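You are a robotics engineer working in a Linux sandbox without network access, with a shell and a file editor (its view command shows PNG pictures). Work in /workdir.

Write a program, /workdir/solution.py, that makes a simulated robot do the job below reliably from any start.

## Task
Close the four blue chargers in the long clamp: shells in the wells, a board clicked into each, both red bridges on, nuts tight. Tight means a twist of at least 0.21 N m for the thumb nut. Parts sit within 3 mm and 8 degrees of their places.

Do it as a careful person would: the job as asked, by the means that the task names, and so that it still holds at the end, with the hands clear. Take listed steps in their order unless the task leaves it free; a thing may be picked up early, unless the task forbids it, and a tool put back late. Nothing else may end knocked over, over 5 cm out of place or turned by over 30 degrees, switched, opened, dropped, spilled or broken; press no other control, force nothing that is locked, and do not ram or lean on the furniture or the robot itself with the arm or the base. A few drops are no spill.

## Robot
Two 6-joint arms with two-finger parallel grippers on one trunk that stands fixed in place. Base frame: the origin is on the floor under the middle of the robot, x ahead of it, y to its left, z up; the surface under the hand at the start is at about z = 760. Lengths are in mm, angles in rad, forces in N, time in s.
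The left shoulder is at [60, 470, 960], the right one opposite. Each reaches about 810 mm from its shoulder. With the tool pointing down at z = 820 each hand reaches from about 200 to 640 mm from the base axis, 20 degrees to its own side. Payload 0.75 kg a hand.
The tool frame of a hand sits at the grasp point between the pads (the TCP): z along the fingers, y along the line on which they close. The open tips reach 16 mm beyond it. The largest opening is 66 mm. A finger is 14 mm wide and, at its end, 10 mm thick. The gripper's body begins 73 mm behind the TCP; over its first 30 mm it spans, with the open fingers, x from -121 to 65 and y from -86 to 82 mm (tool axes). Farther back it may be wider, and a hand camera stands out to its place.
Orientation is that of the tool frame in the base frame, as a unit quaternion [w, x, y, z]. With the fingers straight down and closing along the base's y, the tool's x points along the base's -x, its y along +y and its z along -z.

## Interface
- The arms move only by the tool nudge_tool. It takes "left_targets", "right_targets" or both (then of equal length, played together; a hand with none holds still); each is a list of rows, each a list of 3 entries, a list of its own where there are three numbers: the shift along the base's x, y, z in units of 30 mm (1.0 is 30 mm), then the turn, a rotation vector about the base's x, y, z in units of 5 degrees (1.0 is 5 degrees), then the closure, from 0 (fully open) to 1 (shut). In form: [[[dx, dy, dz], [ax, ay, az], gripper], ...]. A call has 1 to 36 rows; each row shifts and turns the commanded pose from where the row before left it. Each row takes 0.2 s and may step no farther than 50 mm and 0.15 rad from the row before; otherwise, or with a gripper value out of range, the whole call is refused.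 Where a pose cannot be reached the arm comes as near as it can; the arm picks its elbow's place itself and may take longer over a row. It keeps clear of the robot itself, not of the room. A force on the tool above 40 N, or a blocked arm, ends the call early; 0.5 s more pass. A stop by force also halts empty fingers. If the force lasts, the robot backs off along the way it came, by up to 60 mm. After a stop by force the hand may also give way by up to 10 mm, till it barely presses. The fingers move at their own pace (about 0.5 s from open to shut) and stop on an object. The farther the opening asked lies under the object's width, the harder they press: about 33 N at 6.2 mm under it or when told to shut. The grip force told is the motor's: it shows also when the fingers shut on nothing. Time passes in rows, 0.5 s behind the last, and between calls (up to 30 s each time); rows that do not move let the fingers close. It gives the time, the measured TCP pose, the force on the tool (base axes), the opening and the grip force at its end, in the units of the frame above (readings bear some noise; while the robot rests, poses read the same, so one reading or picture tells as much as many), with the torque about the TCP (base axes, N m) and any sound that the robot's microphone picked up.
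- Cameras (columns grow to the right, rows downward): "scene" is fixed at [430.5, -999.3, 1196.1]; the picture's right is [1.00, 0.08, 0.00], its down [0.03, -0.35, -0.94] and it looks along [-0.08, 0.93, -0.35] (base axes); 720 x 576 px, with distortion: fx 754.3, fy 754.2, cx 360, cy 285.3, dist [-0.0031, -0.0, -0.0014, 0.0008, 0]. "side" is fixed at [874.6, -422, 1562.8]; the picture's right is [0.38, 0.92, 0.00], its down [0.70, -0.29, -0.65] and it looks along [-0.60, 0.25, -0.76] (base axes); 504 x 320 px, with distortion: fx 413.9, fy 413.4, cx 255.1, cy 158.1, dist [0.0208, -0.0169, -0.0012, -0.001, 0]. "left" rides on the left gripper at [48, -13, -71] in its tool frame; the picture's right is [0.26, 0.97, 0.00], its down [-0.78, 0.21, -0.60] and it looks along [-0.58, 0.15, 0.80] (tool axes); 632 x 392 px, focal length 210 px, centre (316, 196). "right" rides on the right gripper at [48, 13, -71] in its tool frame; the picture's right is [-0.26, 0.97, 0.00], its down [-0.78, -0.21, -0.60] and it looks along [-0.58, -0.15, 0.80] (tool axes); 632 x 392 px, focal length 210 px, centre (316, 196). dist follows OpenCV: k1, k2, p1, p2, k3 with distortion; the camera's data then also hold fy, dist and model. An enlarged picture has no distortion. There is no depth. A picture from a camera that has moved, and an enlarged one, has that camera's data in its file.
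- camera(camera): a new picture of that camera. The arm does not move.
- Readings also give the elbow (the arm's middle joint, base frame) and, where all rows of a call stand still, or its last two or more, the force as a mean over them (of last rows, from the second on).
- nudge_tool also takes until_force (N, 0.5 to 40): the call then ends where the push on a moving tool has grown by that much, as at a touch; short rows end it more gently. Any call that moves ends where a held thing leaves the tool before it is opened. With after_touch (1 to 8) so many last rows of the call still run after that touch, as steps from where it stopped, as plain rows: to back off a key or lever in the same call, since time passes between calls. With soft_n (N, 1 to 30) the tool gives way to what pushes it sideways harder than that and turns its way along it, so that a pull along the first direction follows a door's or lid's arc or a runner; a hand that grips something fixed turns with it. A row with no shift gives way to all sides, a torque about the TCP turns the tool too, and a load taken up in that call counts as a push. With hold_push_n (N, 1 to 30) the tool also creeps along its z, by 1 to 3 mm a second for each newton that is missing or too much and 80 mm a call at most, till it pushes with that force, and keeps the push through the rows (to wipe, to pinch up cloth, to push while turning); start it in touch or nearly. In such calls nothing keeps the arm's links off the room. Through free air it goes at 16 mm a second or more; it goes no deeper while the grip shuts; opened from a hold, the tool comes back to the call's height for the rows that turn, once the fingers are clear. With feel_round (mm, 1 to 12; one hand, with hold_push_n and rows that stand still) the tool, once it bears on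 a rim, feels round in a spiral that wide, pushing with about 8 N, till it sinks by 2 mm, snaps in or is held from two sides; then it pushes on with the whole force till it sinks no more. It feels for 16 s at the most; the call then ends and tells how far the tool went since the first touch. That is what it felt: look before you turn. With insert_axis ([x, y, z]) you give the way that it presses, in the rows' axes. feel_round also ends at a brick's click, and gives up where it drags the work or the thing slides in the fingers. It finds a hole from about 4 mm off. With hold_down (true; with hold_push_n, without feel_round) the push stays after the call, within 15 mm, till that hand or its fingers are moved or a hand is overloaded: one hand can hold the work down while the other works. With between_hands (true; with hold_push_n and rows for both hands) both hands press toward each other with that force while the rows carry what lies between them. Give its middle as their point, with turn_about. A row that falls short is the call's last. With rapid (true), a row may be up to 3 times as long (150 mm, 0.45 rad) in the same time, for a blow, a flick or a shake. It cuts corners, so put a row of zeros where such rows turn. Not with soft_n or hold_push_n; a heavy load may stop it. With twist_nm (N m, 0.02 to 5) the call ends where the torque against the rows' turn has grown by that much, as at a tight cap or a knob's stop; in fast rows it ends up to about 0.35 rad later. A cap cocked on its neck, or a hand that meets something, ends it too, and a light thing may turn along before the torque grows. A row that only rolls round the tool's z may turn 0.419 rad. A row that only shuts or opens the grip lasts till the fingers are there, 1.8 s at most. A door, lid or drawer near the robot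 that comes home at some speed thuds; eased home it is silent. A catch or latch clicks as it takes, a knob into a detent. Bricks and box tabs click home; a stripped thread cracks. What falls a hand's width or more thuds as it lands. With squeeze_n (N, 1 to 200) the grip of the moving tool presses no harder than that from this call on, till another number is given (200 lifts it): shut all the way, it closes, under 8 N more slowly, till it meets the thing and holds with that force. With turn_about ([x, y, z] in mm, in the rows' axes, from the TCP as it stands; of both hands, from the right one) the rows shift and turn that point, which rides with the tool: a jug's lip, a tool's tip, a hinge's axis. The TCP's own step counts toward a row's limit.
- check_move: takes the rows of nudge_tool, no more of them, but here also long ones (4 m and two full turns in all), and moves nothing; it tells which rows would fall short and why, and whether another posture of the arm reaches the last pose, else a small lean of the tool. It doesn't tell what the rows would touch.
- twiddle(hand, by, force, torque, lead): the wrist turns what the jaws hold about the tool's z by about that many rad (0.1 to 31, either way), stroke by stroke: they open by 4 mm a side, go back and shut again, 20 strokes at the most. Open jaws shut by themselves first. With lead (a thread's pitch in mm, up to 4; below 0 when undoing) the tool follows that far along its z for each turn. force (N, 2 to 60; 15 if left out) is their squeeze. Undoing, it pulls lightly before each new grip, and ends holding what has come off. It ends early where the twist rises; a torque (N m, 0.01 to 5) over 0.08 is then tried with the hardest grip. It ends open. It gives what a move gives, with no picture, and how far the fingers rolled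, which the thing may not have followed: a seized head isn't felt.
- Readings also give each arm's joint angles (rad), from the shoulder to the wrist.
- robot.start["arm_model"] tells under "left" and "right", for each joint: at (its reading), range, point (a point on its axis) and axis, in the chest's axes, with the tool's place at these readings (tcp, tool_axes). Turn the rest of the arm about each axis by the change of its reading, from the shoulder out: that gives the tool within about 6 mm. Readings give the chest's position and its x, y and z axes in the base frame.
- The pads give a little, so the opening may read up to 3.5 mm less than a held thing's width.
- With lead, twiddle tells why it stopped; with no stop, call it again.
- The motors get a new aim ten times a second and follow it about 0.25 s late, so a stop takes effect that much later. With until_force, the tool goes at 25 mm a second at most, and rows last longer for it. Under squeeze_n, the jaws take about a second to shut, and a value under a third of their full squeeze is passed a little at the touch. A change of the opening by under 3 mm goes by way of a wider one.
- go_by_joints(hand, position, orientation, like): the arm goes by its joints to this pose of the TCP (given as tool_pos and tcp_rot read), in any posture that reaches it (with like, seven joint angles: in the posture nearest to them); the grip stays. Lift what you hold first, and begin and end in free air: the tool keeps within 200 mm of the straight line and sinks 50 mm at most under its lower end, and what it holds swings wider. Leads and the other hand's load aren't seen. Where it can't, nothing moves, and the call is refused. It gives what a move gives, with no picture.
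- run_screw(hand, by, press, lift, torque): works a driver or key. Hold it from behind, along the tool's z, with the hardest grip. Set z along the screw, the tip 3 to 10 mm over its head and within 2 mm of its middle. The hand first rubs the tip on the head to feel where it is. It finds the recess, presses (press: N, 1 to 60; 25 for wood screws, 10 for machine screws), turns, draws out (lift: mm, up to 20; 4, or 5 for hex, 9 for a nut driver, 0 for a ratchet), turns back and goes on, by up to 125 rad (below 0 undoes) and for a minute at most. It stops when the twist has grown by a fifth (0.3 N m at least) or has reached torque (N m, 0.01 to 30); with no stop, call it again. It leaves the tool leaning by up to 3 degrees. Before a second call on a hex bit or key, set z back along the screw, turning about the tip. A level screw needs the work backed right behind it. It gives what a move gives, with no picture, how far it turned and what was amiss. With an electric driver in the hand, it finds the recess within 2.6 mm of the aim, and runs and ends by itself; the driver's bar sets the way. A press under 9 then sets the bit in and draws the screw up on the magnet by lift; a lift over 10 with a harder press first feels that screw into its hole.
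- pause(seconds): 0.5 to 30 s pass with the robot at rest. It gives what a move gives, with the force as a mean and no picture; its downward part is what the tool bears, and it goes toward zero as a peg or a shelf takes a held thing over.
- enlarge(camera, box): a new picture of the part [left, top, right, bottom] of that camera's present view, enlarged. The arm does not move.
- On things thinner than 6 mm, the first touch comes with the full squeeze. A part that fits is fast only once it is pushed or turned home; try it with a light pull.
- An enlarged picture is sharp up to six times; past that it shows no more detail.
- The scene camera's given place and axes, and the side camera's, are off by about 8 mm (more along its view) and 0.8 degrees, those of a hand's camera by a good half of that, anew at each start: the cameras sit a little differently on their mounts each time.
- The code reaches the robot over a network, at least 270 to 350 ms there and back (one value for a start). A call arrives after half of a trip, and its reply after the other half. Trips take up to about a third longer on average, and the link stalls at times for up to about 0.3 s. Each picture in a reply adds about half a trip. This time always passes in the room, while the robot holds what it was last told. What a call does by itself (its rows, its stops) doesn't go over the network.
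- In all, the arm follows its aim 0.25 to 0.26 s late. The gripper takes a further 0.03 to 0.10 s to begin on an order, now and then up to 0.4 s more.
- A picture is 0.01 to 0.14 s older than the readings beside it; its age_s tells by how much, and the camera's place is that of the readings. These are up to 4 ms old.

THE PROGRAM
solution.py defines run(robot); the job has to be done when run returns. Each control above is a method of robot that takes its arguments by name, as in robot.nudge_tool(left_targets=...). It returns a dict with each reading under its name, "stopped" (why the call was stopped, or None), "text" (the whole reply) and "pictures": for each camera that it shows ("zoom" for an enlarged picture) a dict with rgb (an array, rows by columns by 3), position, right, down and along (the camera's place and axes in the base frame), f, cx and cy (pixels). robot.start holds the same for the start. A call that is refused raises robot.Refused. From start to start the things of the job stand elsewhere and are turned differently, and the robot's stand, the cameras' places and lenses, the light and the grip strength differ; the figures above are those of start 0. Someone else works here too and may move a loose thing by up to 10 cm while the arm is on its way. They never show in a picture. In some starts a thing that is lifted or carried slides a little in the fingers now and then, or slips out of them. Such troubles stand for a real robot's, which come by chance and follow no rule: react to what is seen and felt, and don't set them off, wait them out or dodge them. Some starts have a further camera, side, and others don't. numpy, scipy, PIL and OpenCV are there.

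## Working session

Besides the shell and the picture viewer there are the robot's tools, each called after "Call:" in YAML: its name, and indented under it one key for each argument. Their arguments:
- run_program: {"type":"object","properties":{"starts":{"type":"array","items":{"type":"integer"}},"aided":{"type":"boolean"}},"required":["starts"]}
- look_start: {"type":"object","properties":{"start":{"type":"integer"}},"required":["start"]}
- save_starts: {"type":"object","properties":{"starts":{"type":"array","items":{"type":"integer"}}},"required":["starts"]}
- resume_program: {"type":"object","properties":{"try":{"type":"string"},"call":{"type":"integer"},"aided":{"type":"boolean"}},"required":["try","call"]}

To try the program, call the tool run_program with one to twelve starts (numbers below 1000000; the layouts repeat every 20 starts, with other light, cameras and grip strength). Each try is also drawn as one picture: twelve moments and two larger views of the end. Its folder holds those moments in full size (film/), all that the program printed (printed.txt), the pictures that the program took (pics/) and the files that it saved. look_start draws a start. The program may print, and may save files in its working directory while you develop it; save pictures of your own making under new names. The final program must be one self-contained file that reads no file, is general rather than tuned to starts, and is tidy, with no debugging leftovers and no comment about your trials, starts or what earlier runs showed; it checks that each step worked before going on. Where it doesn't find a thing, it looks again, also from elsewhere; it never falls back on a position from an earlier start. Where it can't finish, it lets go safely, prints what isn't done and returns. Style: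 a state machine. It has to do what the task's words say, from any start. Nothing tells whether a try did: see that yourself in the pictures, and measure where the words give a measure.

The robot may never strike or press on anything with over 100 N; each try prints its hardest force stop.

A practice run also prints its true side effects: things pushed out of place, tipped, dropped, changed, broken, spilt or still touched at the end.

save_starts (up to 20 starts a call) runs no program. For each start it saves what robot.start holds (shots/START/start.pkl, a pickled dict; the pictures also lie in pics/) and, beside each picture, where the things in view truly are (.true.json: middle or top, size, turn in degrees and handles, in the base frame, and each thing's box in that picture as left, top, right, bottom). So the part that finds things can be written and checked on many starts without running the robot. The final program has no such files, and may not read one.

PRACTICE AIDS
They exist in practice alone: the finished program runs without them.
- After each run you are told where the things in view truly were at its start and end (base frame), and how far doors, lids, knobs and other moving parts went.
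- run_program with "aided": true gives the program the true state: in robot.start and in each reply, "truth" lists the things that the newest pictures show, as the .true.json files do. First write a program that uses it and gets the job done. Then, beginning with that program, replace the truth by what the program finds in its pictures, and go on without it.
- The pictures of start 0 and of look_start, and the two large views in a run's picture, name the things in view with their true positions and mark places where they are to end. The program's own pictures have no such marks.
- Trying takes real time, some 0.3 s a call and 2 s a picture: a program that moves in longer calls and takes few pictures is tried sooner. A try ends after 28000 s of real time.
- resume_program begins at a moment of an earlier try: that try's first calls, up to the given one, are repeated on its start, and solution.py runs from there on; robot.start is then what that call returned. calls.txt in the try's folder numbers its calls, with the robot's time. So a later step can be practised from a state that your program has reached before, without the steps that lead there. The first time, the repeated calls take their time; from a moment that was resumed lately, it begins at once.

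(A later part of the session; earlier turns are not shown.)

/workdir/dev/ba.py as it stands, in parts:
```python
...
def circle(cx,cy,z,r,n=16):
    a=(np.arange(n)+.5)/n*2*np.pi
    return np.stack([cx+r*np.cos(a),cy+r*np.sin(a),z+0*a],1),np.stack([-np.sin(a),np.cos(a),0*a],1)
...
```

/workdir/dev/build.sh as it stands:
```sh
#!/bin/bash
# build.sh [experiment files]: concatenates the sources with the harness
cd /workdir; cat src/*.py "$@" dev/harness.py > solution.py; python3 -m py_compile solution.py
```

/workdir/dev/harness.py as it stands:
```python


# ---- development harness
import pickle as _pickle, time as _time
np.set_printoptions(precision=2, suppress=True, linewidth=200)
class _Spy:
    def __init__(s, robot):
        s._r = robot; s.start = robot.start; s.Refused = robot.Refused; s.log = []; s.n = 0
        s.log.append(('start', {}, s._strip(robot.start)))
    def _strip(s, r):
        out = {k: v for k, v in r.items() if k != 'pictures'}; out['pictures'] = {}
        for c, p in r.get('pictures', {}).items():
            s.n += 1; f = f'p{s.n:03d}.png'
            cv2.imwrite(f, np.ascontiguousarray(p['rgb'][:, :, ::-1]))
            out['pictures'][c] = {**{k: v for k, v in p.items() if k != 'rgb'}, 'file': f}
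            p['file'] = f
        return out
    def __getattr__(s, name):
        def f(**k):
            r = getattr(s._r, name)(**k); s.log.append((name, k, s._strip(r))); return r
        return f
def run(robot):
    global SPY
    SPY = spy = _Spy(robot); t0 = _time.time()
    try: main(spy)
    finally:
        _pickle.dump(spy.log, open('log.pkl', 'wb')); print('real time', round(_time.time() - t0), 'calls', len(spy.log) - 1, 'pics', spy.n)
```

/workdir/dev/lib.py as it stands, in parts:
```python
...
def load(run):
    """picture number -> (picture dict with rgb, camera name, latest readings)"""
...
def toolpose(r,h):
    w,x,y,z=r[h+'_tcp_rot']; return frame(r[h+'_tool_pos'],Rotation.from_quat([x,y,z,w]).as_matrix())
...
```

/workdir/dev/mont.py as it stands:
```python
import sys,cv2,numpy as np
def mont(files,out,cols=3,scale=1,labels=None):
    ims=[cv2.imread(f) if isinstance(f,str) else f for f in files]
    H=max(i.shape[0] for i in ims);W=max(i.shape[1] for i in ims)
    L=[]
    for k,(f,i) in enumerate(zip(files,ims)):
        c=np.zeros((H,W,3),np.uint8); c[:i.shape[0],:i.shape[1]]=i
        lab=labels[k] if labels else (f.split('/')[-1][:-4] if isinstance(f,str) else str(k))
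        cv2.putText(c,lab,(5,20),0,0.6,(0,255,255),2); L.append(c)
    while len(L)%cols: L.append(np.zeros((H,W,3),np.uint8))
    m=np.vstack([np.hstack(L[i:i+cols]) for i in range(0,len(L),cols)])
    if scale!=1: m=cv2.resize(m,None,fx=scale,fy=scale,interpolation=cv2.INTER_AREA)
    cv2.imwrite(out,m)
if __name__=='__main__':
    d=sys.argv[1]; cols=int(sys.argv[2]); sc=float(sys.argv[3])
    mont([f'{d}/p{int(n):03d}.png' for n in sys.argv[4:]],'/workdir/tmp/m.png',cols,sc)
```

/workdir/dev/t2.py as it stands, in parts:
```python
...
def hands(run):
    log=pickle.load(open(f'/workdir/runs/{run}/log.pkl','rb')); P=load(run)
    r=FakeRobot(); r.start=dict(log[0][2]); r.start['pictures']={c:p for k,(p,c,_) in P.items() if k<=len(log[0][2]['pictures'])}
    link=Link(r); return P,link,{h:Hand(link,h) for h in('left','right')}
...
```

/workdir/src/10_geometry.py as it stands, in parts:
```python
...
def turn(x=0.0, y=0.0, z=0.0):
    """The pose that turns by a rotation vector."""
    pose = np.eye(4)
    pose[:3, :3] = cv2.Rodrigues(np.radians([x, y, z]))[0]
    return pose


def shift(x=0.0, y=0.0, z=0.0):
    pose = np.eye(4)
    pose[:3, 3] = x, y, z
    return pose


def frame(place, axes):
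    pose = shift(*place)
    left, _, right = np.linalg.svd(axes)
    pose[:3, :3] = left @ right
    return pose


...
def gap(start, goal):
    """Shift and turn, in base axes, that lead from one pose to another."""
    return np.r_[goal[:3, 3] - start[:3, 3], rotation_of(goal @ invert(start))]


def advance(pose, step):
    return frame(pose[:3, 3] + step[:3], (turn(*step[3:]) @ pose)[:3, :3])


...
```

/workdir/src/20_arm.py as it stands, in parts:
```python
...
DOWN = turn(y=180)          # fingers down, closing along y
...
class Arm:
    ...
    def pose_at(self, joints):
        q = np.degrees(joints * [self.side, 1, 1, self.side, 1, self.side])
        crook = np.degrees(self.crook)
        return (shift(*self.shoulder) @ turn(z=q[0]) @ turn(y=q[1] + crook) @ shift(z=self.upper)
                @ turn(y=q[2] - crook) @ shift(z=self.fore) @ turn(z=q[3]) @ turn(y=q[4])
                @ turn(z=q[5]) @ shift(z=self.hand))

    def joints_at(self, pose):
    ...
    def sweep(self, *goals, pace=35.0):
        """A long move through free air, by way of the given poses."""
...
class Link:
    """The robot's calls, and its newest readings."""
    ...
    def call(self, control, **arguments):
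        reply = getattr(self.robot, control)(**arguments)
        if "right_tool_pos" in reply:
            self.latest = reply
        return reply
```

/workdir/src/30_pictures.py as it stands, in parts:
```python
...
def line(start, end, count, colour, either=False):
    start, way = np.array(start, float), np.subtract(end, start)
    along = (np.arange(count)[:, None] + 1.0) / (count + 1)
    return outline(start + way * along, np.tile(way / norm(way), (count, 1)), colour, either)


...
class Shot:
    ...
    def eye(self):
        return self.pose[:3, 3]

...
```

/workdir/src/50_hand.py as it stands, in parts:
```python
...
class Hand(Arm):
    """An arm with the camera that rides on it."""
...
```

Call:
run_program:
  starts: [12]

```text
start 12: the program ran to its end; ended at 62 s after 40 calls; force stops 0; side effects: lot shell is still touched; picture: runs/007_start12/film.png
truly, at the start (base frame, mm): blue shell middle [472.0, 80.0, 793.0], turned -90.0 degrees; blue shell middle [472.0, 20.0, 793.0], turned -90.0 degrees; blue shell middle [472.0, -40.0, 793.0], turned -90.0 degrees; blue shell middle [472.0, -100.0, 793.0], turned -90.0 degrees; red bridge middle [331.0, -9.0, 767.0], turned 129.0 degrees; red bridge middle [340.0, -194.0, 767.0], turned 157.0 degrees; tested board middle [418.0, 80.0, 791.0], turned -90.0 degrees; tested board middle [418.0, 20.0, 791.0], turned -90.0 degrees; tested board middle [418.0, -40.0, 791.0], turned -90.0 degrees; tested board middle [418.0, -100.0, 791.0], turned -90.0 degrees; thumb nut middle [302.0, -388.0, 768.0], turned 41.0 degrees; thumb nut middle [364.0, -403.0, 768.0], turned -41.0 degrees; grey kit tray middle [445.0, -10.0, 774.0], turned -90.0 degrees; fitted charger board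 middle [617.0, -114.0, 770.0], turned -105.0 degrees; fitted charger board middle [641.0, -216.0, 770.0], turned -50.0 degrees; charger middle [628.0, -117.0, 770.0], turned -105.0 degrees
truly, at the end (base frame, mm): blue shell middle [472.0, 79.0, 793.0], turned -90.0 degrees; blue shell middle [472.0, 19.0, 793.0], turned -90.0 degrees; blue shell middle [471.0, -41.0, 793.0], turned -90.0 degrees; blue shell middle [460.0, -229.0, 832.0], turned -90.0 degrees; red bridge middle [331.0, -9.0, 767.0], turned 129.0 degrees; red bridge middle [340.0, -194.0, 767.0], turned 157.0 degrees; tested board middle [418.0, 80.0, 791.0], turned -90.0 degrees; tested board middle [418.0, 20.0, 791.0], turned -90.0 degrees; tested board middle [417.0, -40.0, 791.0], turned -90.0 degrees; tested board middle [417.0, -100.0, 791.0], turned -90.0 degrees; thumb nut middle [302.0, -388.0, 768.0], turned 41.0 degrees; thumb nut middle [364.0, -403.0, 768.0], turned -41.0 degrees; fitted charger board middle [641.0, -216.0, 770.0], turned -50.0 degrees; charger middle [650.0, -208.0, 770.0], turned -50.0 degrees; fitted charger board middle [617.0, -114.0, 770.0], turned -105.0 degrees; charger middle [628.0, -117.0, 770.0], turned -105.0 degrees
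p003.png tg 0.91/235 m0 [ 0.02 -0.    4.16  0.13 -0.85 -0.  ]
p005.png
p002.png cg 0.89/220 m1 [-0.06 -0.01 -2.3   1.13 -2.23  0.01]
p006.png cl 0.79/248 m2 [-0.9   2.25  2.37  1.45 -1.73  0.46]
p007.png cl 0.95/256 m1 [ 1.28  0.44 -0.46 -0.18 -0.08 -0.18] tg 0.85/382 m3 [-4.51 -3.4  -0.05 -0.26  1.44  0.31]
p008.png cl 0.92/237 m1 [-1.44 -0.41  0.91 -0.19 -0.17 -0.  ]
[[   0.16    0.29    0.02   -1.49    0.31    0.8 ]
 [  -2.2     2.48   -4.7     0.12    0.01    0.04]
 [  -0.04    0.24    0.09    0.76   -0.21    0.24]
 [  -0.53    1.82   17.08   -0.11    0.24   -0.05]
 [ 458.77 -332.56    0.18  443.26  -14.63    0.16]]
p009.png cl 0.82/229 m1 [ 0.87  1.13  0.59 -0.08  0.2  -0.07] tl 0.88/163 m2 [-0.09  0.65 -2.15 -0.33  0.34 -0.06]
p010.png cl 0.80/217 m0 [-0.38  0.18 -0.01  0.06 -0.01 -0.07] tl 0.86/136 m1 [-0.39  0.25 -0.43 -0.06  0.1  -0.01]
shell 1.0 [-0.12  0.46  0.08 -0.12  0.01  0.15]
down22 [ -0.87  -1.64 -21.27   0.06  -0.19   0.07] F [2.1 0.7 2.1] w 36.2  
down12 [ 0.66 -1.09 -7.77  0.15 -0.1   0.11] F [-3.4 -2.4  1. ] w 36.2  
down4 [ 0.58 -0.83 -1.17  0.08 -0.01  0.09] F [2.4 2.4 1.8] w 36.2  
down0 [-0.52 -0.64  0.53  0.08 -0.01  0.08] F [2.  1.6 3.1] w 36.2  
shut [-0.71 -0.25  1.53  0.    0.07  0.07] F [3.39 3.31 7.02] w 19.5  
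up3 [-1.91 -0.2  -0.11  0.24 -0.25  0.08] F [-0.3  0.  -2. ] w 19.5  
up8 [-2.13 -0.36 -5.41  0.56 -0.58  0.11] F [-4.  -3.7 -3.4] w 19.5  
up16 [-1.94 -0.94 -7.31  0.72 -0.75 -0.2 ] F [ 0.1 -1.1 -4.8] w 19.5  
up30 [  2.07   1.84 -33.47  -0.34   0.3   -0.13] F [-1.1 -1.6 -4.5] w 19.5  
up70 [  4.34   3.4  -72.23  -0.12   0.36  -0.12] F [-1.4 -1.3 -4.1] w 19.5  
p013.png cl 0.79/189 m0 [ 0.25 -0.11  0.13 -0.06 -0.01  0.05] tl 0.83/128 m1 [-0.35 -0.32 -0.44 -0.03  0.37 -0.18]
p016.png cl 0.82/107 m1 [-0.01 -0.98 -0.05 -0.01  0.09 -0.15]
p017.png cl 0.77/131 m0 [ 0.16 -0.13 -0.53  0.02  0.15 -0.02]
hover [-0.17 -0.01  0.36  0.33 -0.27  0.12] F [-7.5 -3.2 -0.4] w 19.5  
real time 73 calls 40 pics 18
```

```bash
cd /workdir && python3 dev/mont.py runs/007_start12 3 1 10 11 12 13 14 15 16 17 18 3 5
```

```text
(no output)
```

View /workdir/tmp/m.png

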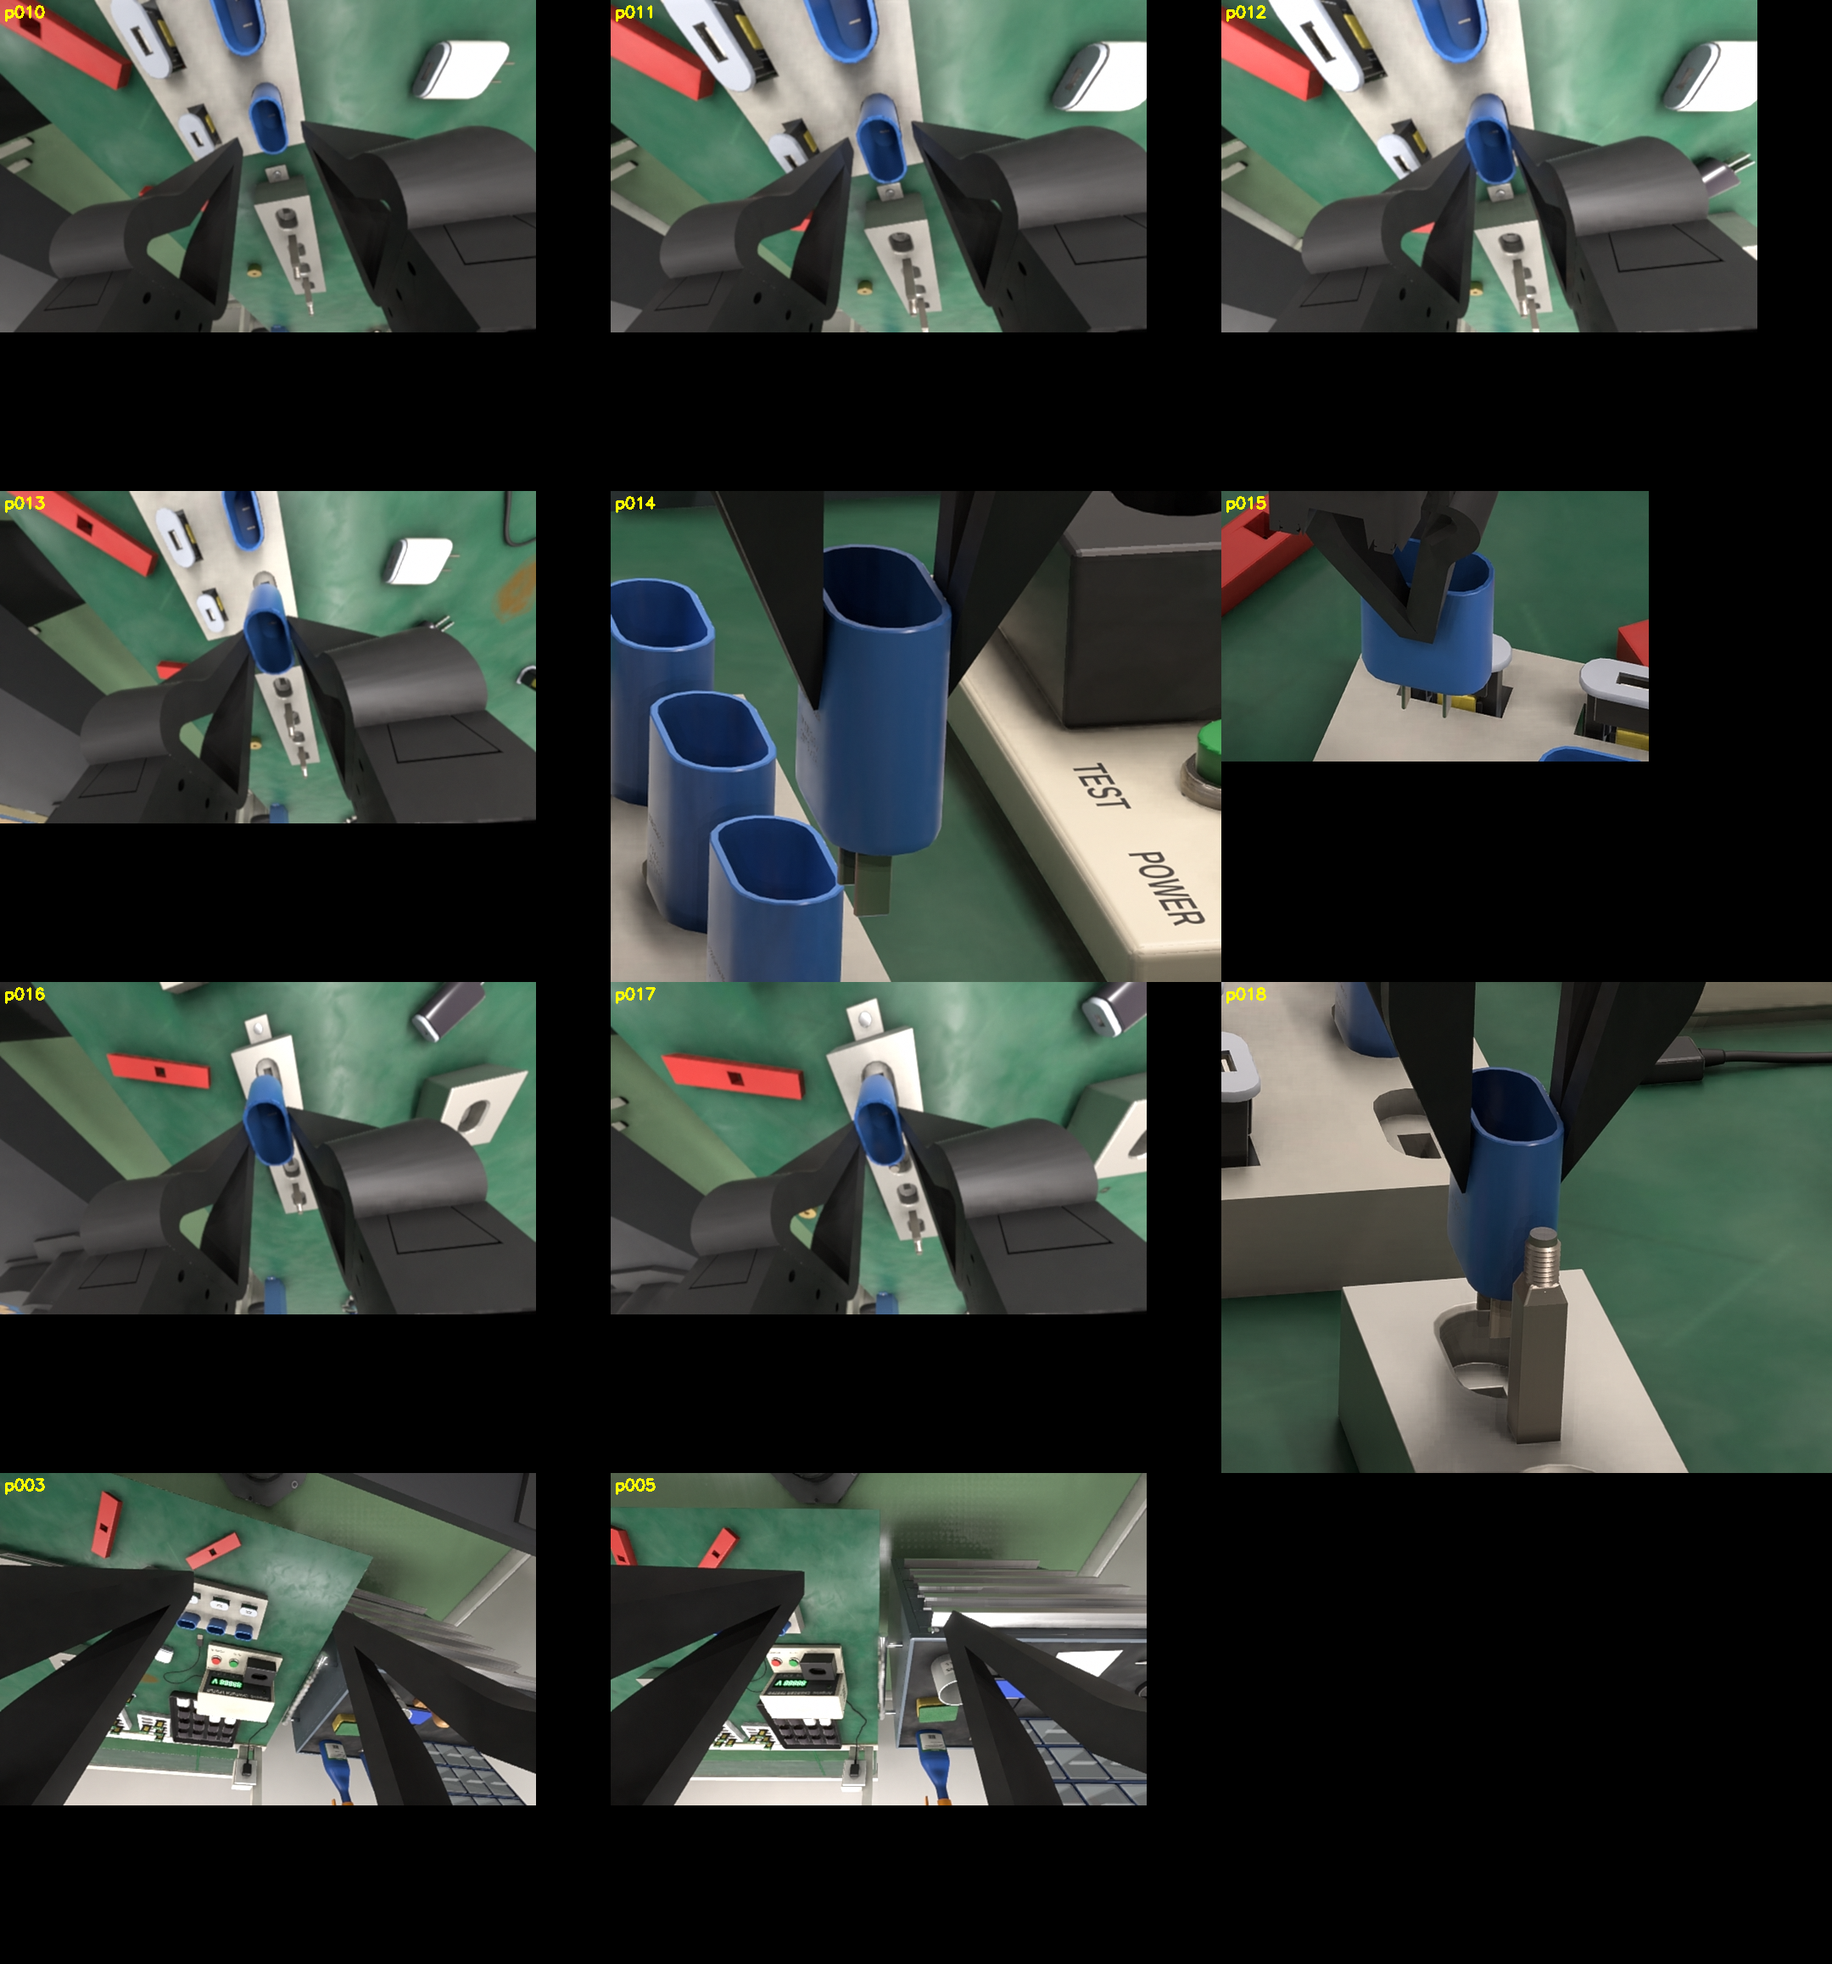

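```bash
cd /workdir && cat > dev/t5.py <<'E'
from lib import *
from t2 import hands
def track(run,h='right'):
    log=pickle.load(open(f'/workdir/runs/{run}/log.pkl','rb'))
    P,link,H=hands('006_start20'); R=H[h]
    r0=log[0][2] if not isinstance(log[0],dict) else None
    C=toolpose(r0,h); qr=R.joints_at(C); qc=qr.copy(); out=[]
    for i,(name,k,r) in enumerate(log[1:],1):
        if name!='nudge_tool' or h+'_targets' not in k: continue
        for row in k[h+'_targets']: C=advance(C,np.r_[np.array(row[0])*30,np.array(row[1])*5])
        c=R.joints_at(C); q=R.joints_at(toolpose(r,h)); out.append((i,c-qc,q-qr,c-q,q,r,k)); qc,qr=c,q
    return out
if __name__=='__main__':
    f=lambda v:' '.join(f'{x*1000:6.1f}' if abs(x)<.5 else '   big' for x in v)
    for i,dc,dq,e,q,r,k in track(sys.argv[1]): print(f'{i:3d}',len(k['right_targets']),f(dc),'|',f(dq),'|',f(e),np.array(r['right_contact_force']),r['stopped'] or '')
E
python3 dev/t5.py 007_start12
```

```text
  3 4 -155.8   83.7 -238.0   73.6  260.6 -400.6 | -156.0   79.1 -239.3   79.1  264.1 -396.7 |    0.2    4.7    1.3   -5.5   -3.6   -3.9 [-7.6 -3.2 -5.2] 
  5 6 -112.7  413.3    big  -15.6  100.1 -113.5 | -118.9  406.0 -483.8   -7.7   88.5 -117.0 |    6.4   12.0  -17.7  -13.4    8.0   -0.4 [-12.9  -5.1  -6.3] 
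  7 15  174.9 -158.4  455.4  -55.8 -411.6    big |  185.9 -121.2  445.5  -81.8 -402.5    big |   -4.6  -25.3   -7.8   12.6   -1.1   -5.3 [9.  5.7 2.4] 
  9 7  118.5  295.2 -197.8   14.6 -157.1    big |  115.3  270.7 -198.8    6.8 -143.9    big |   -1.4   -0.7   -6.9   20.4  -14.3   -3.0 [-9.5 -8.8 -1.4] 
 10 3    0.0    0.0    0.0   -0.0    0.0    0.0 |    0.6    1.7   -4.1   -0.0    2.4    0.6 |   -1.9   -2.4   -2.8   20.4  -16.7   -3.5 [-9.2 -7.4 -1.5] 
 12 8   -5.4   87.8   29.9   31.2  -90.1  -10.8 |    0.7   81.3   32.4   27.7  -96.0   -0.0 |   -8.1    4.1   -5.3   23.9  -10.8  -14.3 [-2.8 -3.4  1.4] 
 13 2   -6.2    4.5  -10.1    3.1    7.0   -8.7 |   -0.4    0.1    0.9   -0.0   -0.9   -1.8 |  -13.8    8.5  -16.3   27.1   -2.9  -21.2 [-2.6 -2.6  0.4] 
 14 2   -5.7    4.6  -11.2    3.1    8.0   -6.8 |   -8.8    7.4  -11.0   10.0    8.6  -12.5 |  -10.8    5.7  -16.4   20.1   -3.5  -15.6 [-9.8 -6.7 -0.1] 
 15 2    3.4  -16.0    1.1   -6.9   -2.1    5.2 |    0.3   -0.3   -9.8   -8.0    5.5    2.4 |   -7.6   -9.9   -5.5   21.2  -11.1  -12.8 [-4.7 -3.7 -0.9] 
 16 2    2.7   -7.2   11.1    1.5   -6.7    2.9 |    0.1    1.0    4.7    1.9   -3.5   -0.4 |   -5.1  -18.1    0.9   20.8  -14.3   -9.5 [6.4 5.7 0.7] 
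 17 2    2.6   -4.4    5.5   -1.1   -3.1    3.4 |    2.2   -0.1   -0.1   -0.0    0.2    2.2 |   -4.7  -22.4    6.4   19.7  -17.5   -8.3 [ 4.9  3.3 -0.9] 
 19 3    2.4   34.3   14.3   -2.5  -20.0    0.8 |    3.9    3.2   23.2   -4.3  -22.7    4.3 |   -6.2    8.7   -2.4   21.4  -14.8  -11.9 [2.1 0.7 2.1] 
 20 4   -2.1   16.8    2.0    2.6  -24.0   -4.1 |    0.6   22.9    3.2    2.2  -26.0    0.8 |   -8.8    2.7   -3.7   21.9  -12.8  -16.8 [-3.4 -2.4  1. ] 
 21 2   -2.1    8.3   16.7   -0.6  -18.0   -4.3 |   -0.5    7.6    8.3    0.3  -18.0   -1.0 |  -10.4    3.3    4.7   21.0  -12.9  -20.1 [2.4 2.4 1.8] 
 22 2   -1.5    3.3    1.3   -0.8   -7.0   -3.0 |   -1.7   -0.1    6.2    0.1   -6.0   -1.9 |  -10.2    6.7   -0.2   20.1  -13.8  -21.2 [2.  1.6 3.1] 
 24 3    0.0    0.0    0.0    0.0    0.0    0.0 |   -0.8    0.4    2.7    0.2   -5.1   -1.0 |   -9.4    6.3   -2.9   20.0   -8.7  -20.2 [4.2 3.1 7.1] 
 26 2   -0.0  -21.2   -3.0    0.1    6.6    0.1 |   -2.2   -1.0    1.6   -0.5    5.4   -0.6 |   -7.2  -13.9   -7.6   20.6   -7.5  -19.5 [-0.3  0.  -2. ] 
 27 4    2.5  -13.7  -10.7    0.7   13.3    1.1 |    0.2   -1.6  -15.4   -0.8   25.0    0.9 |   -4.9  -26.0   -2.9   22.0  -19.2  -19.3 [-4.  -3.7 -3.4] 
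 28 4    2.0  -16.9   -6.1    1.6   13.2   -0.1 |    1.1   -0.4   -5.9   -0.4   10.3   -4.3 |   -4.0  -42.5   -3.1   24.0  -16.3  -15.1 [ 0.1 -1.1 -4.8] 
 29 7    1.0  -28.8  -31.1    1.2   37.4    5.1 |    1.6  -33.2  -27.3    1.6   34.5    2.3 |   -4.5  -38.1   -6.9   23.6  -13.4  -12.2 [-1.1 -1.6 -4.5] 
 30 11   -1.0  -28.0  -83.3   -0.6  112.0    4.5 |    0.1  -18.5  -96.8    3.3  117.6   -0.2 |   -5.5  -47.6    6.6   19.7  -19.0   -7.5 [-1.4 -1.3 -4.1] 
 34 6 -196.3 -352.7    big   11.3 -205.1 -200.0 | -191.0 -365.0    big    9.2 -204.8 -191.1 |  -10.8  -35.3   14.6   21.8  -19.2  -16.4 [8.1 4.2 0.1] 
 36 9   -3.5   87.2   88.6   -9.8 -144.1   -0.8 |   -4.7   38.9  101.6   -8.8 -149.3   -0.2 |   -9.6   13.1    1.6   20.7  -14.0  -17.0 [2.  1.3 2.7] 
 37 3    2.2   34.1  -17.4   -2.4    7.5    3.3 |    1.4   31.3   -0.3   -2.7    1.4    5.1 |   -8.9   15.9  -15.5   21.1   -7.8  -18.8 [-4.  -1.6  0.6] 
 38 2    0.2    2.6  -16.3    1.1    5.8   -2.8 |   -0.2    8.4  -24.0   -0.2   15.6    0.3 |   -8.5   10.1   -7.8   22.4  -17.6  -21.8 [-7.5 -3.2 -0.4] 
```

```bash
cd /workdir && cat > dev/e6.py <<'E'
def main(robot):
    link=Link(robot); R=Hand(link,'right'); rng=np.random.default_rng(1); data=[]
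    sc=np.array([8,25,12,10,10,10])*1e-3
    for pos in((470,-120,900),(420,-400,900)):
        R.sweep(shift(*pos)@turn(z=-90)@DOWN)
        C=R.told; 
        for name,k,r in [(0,0,0)]: pass
        # commanded pose, reconstructed
        C=frame(robot.start['right_tool_pos'],Rotation.from_quat(np.roll(robot.start['right_tcp_rot'],-1)).as_matrix())
        for name,k,r in robot.log[1:]:
            for row in k['right_targets']: C=advance(C,np.r_[np.array(row[0])*30,np.array(row[1])*5])
        q0=R.joints_at(C); qc=q0.copy()
        def go(seq,mode):
            nonlocal C,qc
            rows=[]; qb=R.joints_at(R.told)
            for q in seq:
                P=R.pose_at(q); d=gap(C,P); C=P; rows.append([(d[:3]/30).tolist(),(d[3:]/5).tolist(),0])
            r=link.call('nudge_tool',right_targets=rows)
            data.append(dict(mode=mode,pos=pos,c0=qc,seq=np.array(seq),qb=qb,q=R.joints_at(R.told),F=r['right_contact_force'],T=r['right_ft_torque'],J=r['right_joint angles'])); qc=seq[-1]
        for i in range(110): go([q0+.6*(qc-q0)+rng.normal(size=6)*sc],'step')
        for i in range(30):
            g=q0+rng.normal(size=6)*sc*.4; go([g+sc*a for a in(2,-1.7,1.4,-1.1,.8,-.5,.25,0)],'dither')
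        for i in range(30):
            g=q0+rng.normal(size=6)*sc*.4; go([g-sc*3,g-sc*3,g,g],'from below')
    _pickle.dump(data,open('id.pkl','wb'))
E
dev/build.sh dev/e6.py
```

```text
(no output)
```

Call:
run_program:
  starts: [12,3]

```text
start 12: the program crashed; ended at 124 s after 112 calls; force stops 0; side effects: none; picture: runs/008_start12/film.png
truly, at the start (base frame, mm): blue shell middle [472.0, 80.0, 793.0], turned -90.0 degrees; blue shell middle [472.0, 20.0, 793.0], turned -90.0 degrees; blue shell middle [472.0, -40.0, 793.0], turned -90.0 degrees; blue shell middle [472.0, -100.0, 793.0], turned -90.0 degrees; red bridge middle [331.0, -9.0, 767.0], turned 129.0 degrees; red bridge middle [340.0, -194.0, 767.0], turned 157.0 degrees; tested board middle [418.0, 80.0, 791.0], turned -90.0 degrees; tested board middle [418.0, 20.0, 791.0], turned -90.0 degrees; tested board middle [418.0, -40.0, 791.0], turned -90.0 degrees; tested board middle [418.0, -100.0, 791.0], turned -90.0 degrees; thumb nut middle [302.0, -388.0, 768.0], turned 41.0 degrees; thumb nut middle [364.0, -403.0, 768.0], turned -41.0 degrees; grey kit tray middle [445.0, -10.0, 774.0], turned -90.0 degrees; fitted charger board middle [617.0, -114.0, 770.0], turned -105.0 degrees; fitted charger board middle [641.0, -216.0, 770.0], turned -50.0 degrees; charger middle [628.0, -117.0, 770.0], turned -105.0 degrees
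truly, at the end (base frame, mm): blue shell middle [472.0, 80.0, 793.0], turned -90.0 degrees; blue shell middle [472.0, 20.0, 793.0], turned -90.0 degrees; blue shell middle [472.0, -40.0, 793.0], turned -90.0 degrees; blue shell middle [472.0, -100.0, 793.0], turned -90.0 degrees; red bridge middle [331.0, -9.0, 767.0], turned 129.0 degrees; red bridge middle [340.0, -194.0, 767.0], turned 157.0 degrees; tested board middle [418.0, 80.0, 791.0], turned -90.0 degrees; tested board middle [418.0, 20.0, 791.0], turned -90.0 degrees; tested board middle [418.0, -40.0, 791.0], turned -90.0 degrees; tested board middle [418.0, -100.0, 791.0], turned -90.0 degrees; thumb nut middle [302.0, -388.0, 768.0], turned 41.0 degrees; thumb nut middle [364.0, -403.0, 768.0], turned -41.0 degrees; grey kit tray middle [445.0, -10.0, 774.0], turned -90.0 degrees; usb test plug middle [553.0, -25.0, 764.0], turned -90.0 degrees; fitted charger board middle [617.0, -114.0, 770.0], turned -105.0 degrees; charger middle [628.0, -117.0, 770.0], turned -105.0 degrees
real time 112 calls 111 pics 4
Traceback (most recent call last):
  File "solution.py", line 697, in run
    try: main(spy)
         ~~~~^^^^^
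  File "solution.py", line 669, in main
    g=q0+rng.normal(size=6)*sc*.4; go([g+sc*a for a in(2,-1.7,1.4,-1.1,.8,-.5,.25,0)],'dither')
                                   ~~^^^^^^^^^^^^^^^^^^^^^^^^^^^^^^^^^^^^^^^^^^^^^^^^^^^^^^^^^^
  File "solution.py", line 665, in go
    r=link.call('nudge_tool',right_targets=rows)
  File "solution.py", line 238, in call
    reply = getattr(self.robot, control)(**arguments)
  File "solution.py", line 692, in f
    r = getattr(s._r, name)(**k); s.log.append((name, k, s._strip(r))); return r
Refused: row 2 steps farther than a row can; nothing moved

start 3: the program crashed; ended at 122 s after 112 calls; force stops 0; side effects: none; picture: runs/008_start3/film.png
truly, at the start (base frame, mm): blue shell middle [404.0, 7.0, 793.0], turned -103.0 degrees; blue shell middle [391.0, -51.0, 793.0], turned -103.0 degrees; blue shell middle [378.0, -110.0, 793.0], turned -103.0 degrees; blue shell middle [365.0, -168.0, 793.0], turned -103.0 degrees; red bridge middle [353.0, 136.0, 767.0], turned -32.0 degrees; red bridge middle [351.0, -371.0, 767.0], turned 82.0 degrees; tested board middle [352.0, 19.0, 791.0], turned -102.0 degrees; tested board middle [339.0, -39.0, 791.0], turned -102.0 degrees; tested board middle [326.0, -98.0, 791.0], turned -102.0 degrees; tested board middle [312.0, -156.0, 791.0], turned -102.0 degrees; thumb nut middle [480.0, -133.0, 768.0], turned 25.0 degrees; thumb nut middle [467.0, -233.0, 768.0], turned 178.0 degrees; grey kit tray middle [358.0, -74.0, 774.0], turned -103.0 degrees; fitted charger board middle [591.0, -266.0, 770.0], turned -50.0 degrees; charger middle [600.0, -258.0, 770.0], turned -50.0 degrees; closing jig middle [630.0, -380.0, 781.0], turned -90.0 degrees
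truly, at the end (base frame, mm): blue shell middle [404.0, 7.0, 793.0], turned -103.0 degrees; blue shell middle [391.0, -51.0, 793.0], turned -103.0 degrees; blue shell middle [378.0, -110.0, 793.0], turned -103.0 degrees; blue shell middle [365.0, -168.0, 793.0], turned -103.0 degrees; red bridge middle [353.0, 136.0, 767.0], turned -32.0 degrees; red bridge middle [351.0, -371.0, 767.0], turned 82.0 degrees; tested board middle [352.0, 19.0, 791.0], turned -102.0 degrees; tested board middle [339.0, -39.0, 791.0], turned -102.0 degrees; tested board middle [326.0, -98.0, 791.0], turned -102.0 degrees; tested board middle [312.0, -156.0, 791.0], turned -102.0 degrees; thumb nut middle [480.0, -133.0, 768.0], turned 25.0 degrees; thumb nut middle [467.0, -233.0, 768.0], turned 178.0 degrees; usb test plug middle [503.0, -75.0, 764.0], turned -90.0 degrees; tester power button middle [544.0, -25.0, 787.0], slid to -0.0 (shut 0.0, open 3.0); fitted charger board middle [567.0, -164.0, 770.0], turned -105.0 degrees; charger middle [578.0, -167.0, 770.0], turned -105.0 degrees
truly, parts that move: tester power button slides from 0 (shut) to 3 (open) mm: -0 at the start, -0 to -0 on the way, -0 at the end
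real time 109 calls 111 pics 4
Traceback (most recent call last):
  File "solution.py", line 697, in run
    try: main(spy)
         ~~~~^^^^^
  File "solution.py", line 669, in main
    g=q0+rng.normal(size=6)*sc*.4; go([g+sc*a for a in(2,-1.7,1.4,-1.1,.8,-.5,.25,0)],'dither')
                                   ~~^^^^^^^^^^^^^^^^^^^^^^^^^^^^^^^^^^^^^^^^^^^^^^^^^^^^^^^^^^
  File "solution.py", line 665, in go
    r=link.call('nudge_tool',right_targets=rows)
  File "solution.py", line 238, in call
    reply = getattr(self.robot, control)(**arguments)
  File "solution.py", line 692, in f
    r = getattr(s._r, name)(**k); s.log.append((name, k, s._strip(r))); return r
Refused: row 2 steps farther than a row can; nothing moved
```

```bash
cd /workdir && cat >> dev/lib.py <<'E'
def plot(series,title='',size=(420,330),xl=None,yl=None,lines=False):
    W,H=size; im=np.full((H,W,3),255,np.uint8)
    X=np.concatenate([np.asarray(s[0],float) for s in series]); Y=np.concatenate([np.asarray(s[1],float) for s in series])
    x0,x1=xl or (X.min(),X.max()+1e-9); y0,y1=yl or (Y.min(),Y.max()+1e-9)
    px=lambda x,y:(int(35+(x-x0)/(x1-x0)*(W-45)),int(H-20-(y-y0)/(y1-y0)*(H-40)))
    def ticks(a,b):
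        st=10**np.floor(np.log10((b-a)/4)); st*=[k for k in(1,2,5,10) if (b-a)/(st*k)<9][0]; return np.arange(np.ceil(a/st),np.floor(b/st)+1)*st
    for t in ticks(x0,x1): cv2.line(im,px(t,y0),px(t,y1),(220,220,220)); cv2.putText(im,f'{t:g}',(px(t,y0)[0]-10,H-5),0,.35,(0,0,0))
    for t in ticks(y0,y1): cv2.line(im,px(x0,t),px(x1,t),(220,220,220)); cv2.putText(im,f'{t:g}',(2,px(x0,t)[1]+4),0,.35,(0,0,0))
    for (xs,ys),c in zip(series,[(200,0,0),(0,0,220),(0,150,0),(0,140,220),(160,0,160),(0,0,0)]*9):
        p=[px(x,y) for x,y in zip(xs,ys)]
        for a in p: cv2.circle(im,a,2,c,-1)
        if lines: cv2.polylines(im,[np.array(p)],False,c)
    cv2.putText(im,title,(60,14),0,.45,(0,0,0)); return im
E
cat > dev/t6.py <<'E'
from t5 import *
D=[track(r)[2:] for r in('008_start12','008_start3')]; ims=[]
for j in range(6):
    ims.append(plot([([1000*(e[j]+dq[j]) for i,dc,dq,e,q,r,k in d],[1000*e[j] for i,dc,dq,e,q,r,k in d]) for d in D],f'j{j+1} e_final vs e0'))
for j in range(6):
    ims.append(plot([([1000*(q[j]-np.mean([x[4][j] for x in d])) for i,dc,dq,e,q,r,k in d if abs(dq[j])>.003],[1000*e[j] for i,dc,dq,e,q,r,k in d if abs(dq[j])>.003]) for d in D],f'j{j+1} e_final vs q'))
mont(ims,'/workdir/tmp/m.png',3,1,['']*12)
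E
python3 dev/t6.py
```

```text
(no output)
```

View /workdir/tmp/m.png

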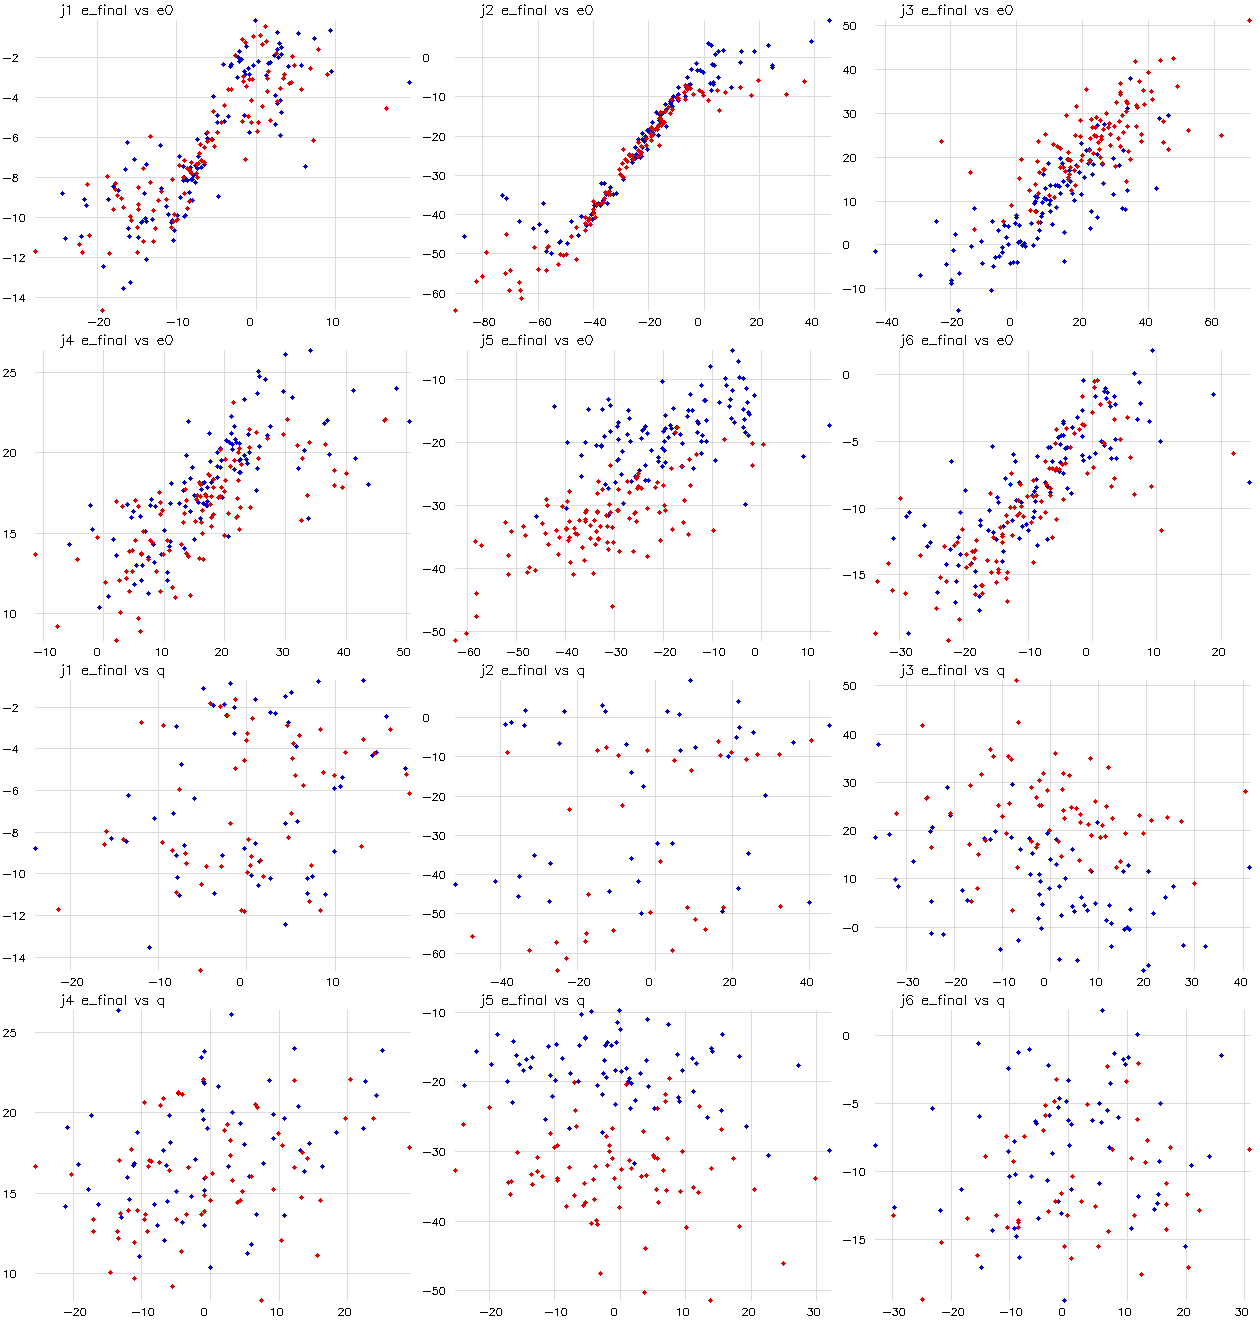

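```bash
cd /workdir && cat > dev/t6.py <<'E'
from t5 import *
P,link,H=hands('006_start20'); R=H['right']
def jac(q): return np.array([gap(R.pose_at(q),R.pose_at(q+1e-4*np.eye(6)[i]))*1e4*np.r_[[1e-3]*3,[np.pi/180]*3] for i in range(6)]).T
D=[track(r)[2:] for r in('008_start12','008_start3')]; ims=[]
for d in D:
    E=np.array([x[3] for x in d])*1000; DQ=np.array([x[2] for x in d])*1000; DC=np.array([x[1] for x in d])*1000
    TAU=np.array([jac(q).T@np.r_[r['right_contact_force'],r['right_ft_torque']] for i,dc,dq,e,q,r,k in d])
    A=np.c_[E,np.ones(len(E))]; K=np.linalg.lstsq(A,TAU,rcond=None)[0]; print('tau = K e\n',(K.T*1000).round(1),(A@K-TAU).std(0),TAU.std(0))
    A=np.c_[E+DQ,np.ones(len(E))]; K=np.linalg.lstsq(A,DQ,rcond=None)[0]; print('dq = K e0\n',K.T,(A@K-DQ).std(0))
    x=d
    ims+=[plot([(E[:,j],TAU[:,j])],f'j{j+1} tau vs e') for j in range(6)] if d is D[0] else []
    ims+=[plot([(DQ[:,j],TAU[:,j])],f'j{j+1} tau vs dq') for j in range(6)] if d is D[0] else []
mont(ims,'/workdir/tmp/m.png',3,1,['']*12)
E
python3 dev/t6.py
```

```text
tau = K e
 [[  -24.7    -1.4    -3.4     9.     -6.9     7.5  -468.3]
 [   27.3   -16.1   -94.1    21.6  -121.5   -19.8 -1980.3]
 [   43.1    41.   -138.2    52.5  -224.2   -45.6 -3157.6]
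 [   -9.3    -0.     -1.     -6.8    -1.8    -1.4     3.9]
 [   25.1    47.5   -84.9    36.   -155.7   -30.8 -1983.1]
 [    1.2    -0.      0.3    -1.5     0.7    -3.     22.9]] [0.28 0.83 1.39 0.11 0.85 0.02] [0.3  1.14 2.05 0.12 1.46 0.02]
dq = K e0
 [[  0.66   0.    -0.01   0.02  -0.01   0.     3.76]
 [  0.07   0.39   0.04   0.03   0.07  -0.1    8.05]
 [  0.12   0.02   0.52   0.03  -0.07   0.08  -4.51]
 [ -0.01  -0.01  -0.     0.76   0.     0.01 -14.04]
 [ -0.06   0.     0.07   0.03   0.8   -0.03  13.35]
 [  0.02   0.     0.02  -0.03   0.01   0.66   5.93]] [1.99 5.43 5.92 2.34 4.49 2.76]
tau = K e
 [[  -41.3    -1.7    -0.2    -7.7     3.8    12.9    66.4]
 [   -0.    -25.7   -87.      9.5   -66.8   -26.7 -1089.9]
 [   16.9    26.4  -139.1    23.   -150.    -40.4 -1477.7]
 [  -19.8    -0.6    -0.2   -13.3     1.6     2.8   157.1]
 [   17.     39.7   -91.5    18.2  -117.3   -22.7  -984.8]
 [   -1.5     0.1     0.5    -0.6     0.9    -2.5    -4.8]] [0.24 0.75 1.29 0.09 0.79 0.02] [0.28 0.98 1.61 0.12 1.17 0.02]
dq = K e0
 [[  0.66  -0.     0.02   0.03   0.01  -0.01   3.56]
 [  0.02   0.36   0.01  -0.     0.    -0.06  10.07]
 [  0.03   0.06   0.62   0.03   0.11   0.06  -9.21]
 [  0.    -0.    -0.02   0.79  -0.04   0.02 -13.6 ]
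 [ -0.05  -0.05   0.04   0.     0.68  -0.02  19.04]
 [ -0.    -0.02   0.03   0.02   0.02   0.66   5.62]] [1.65 5.23 5.66 2.1  4.18 2.76]
```

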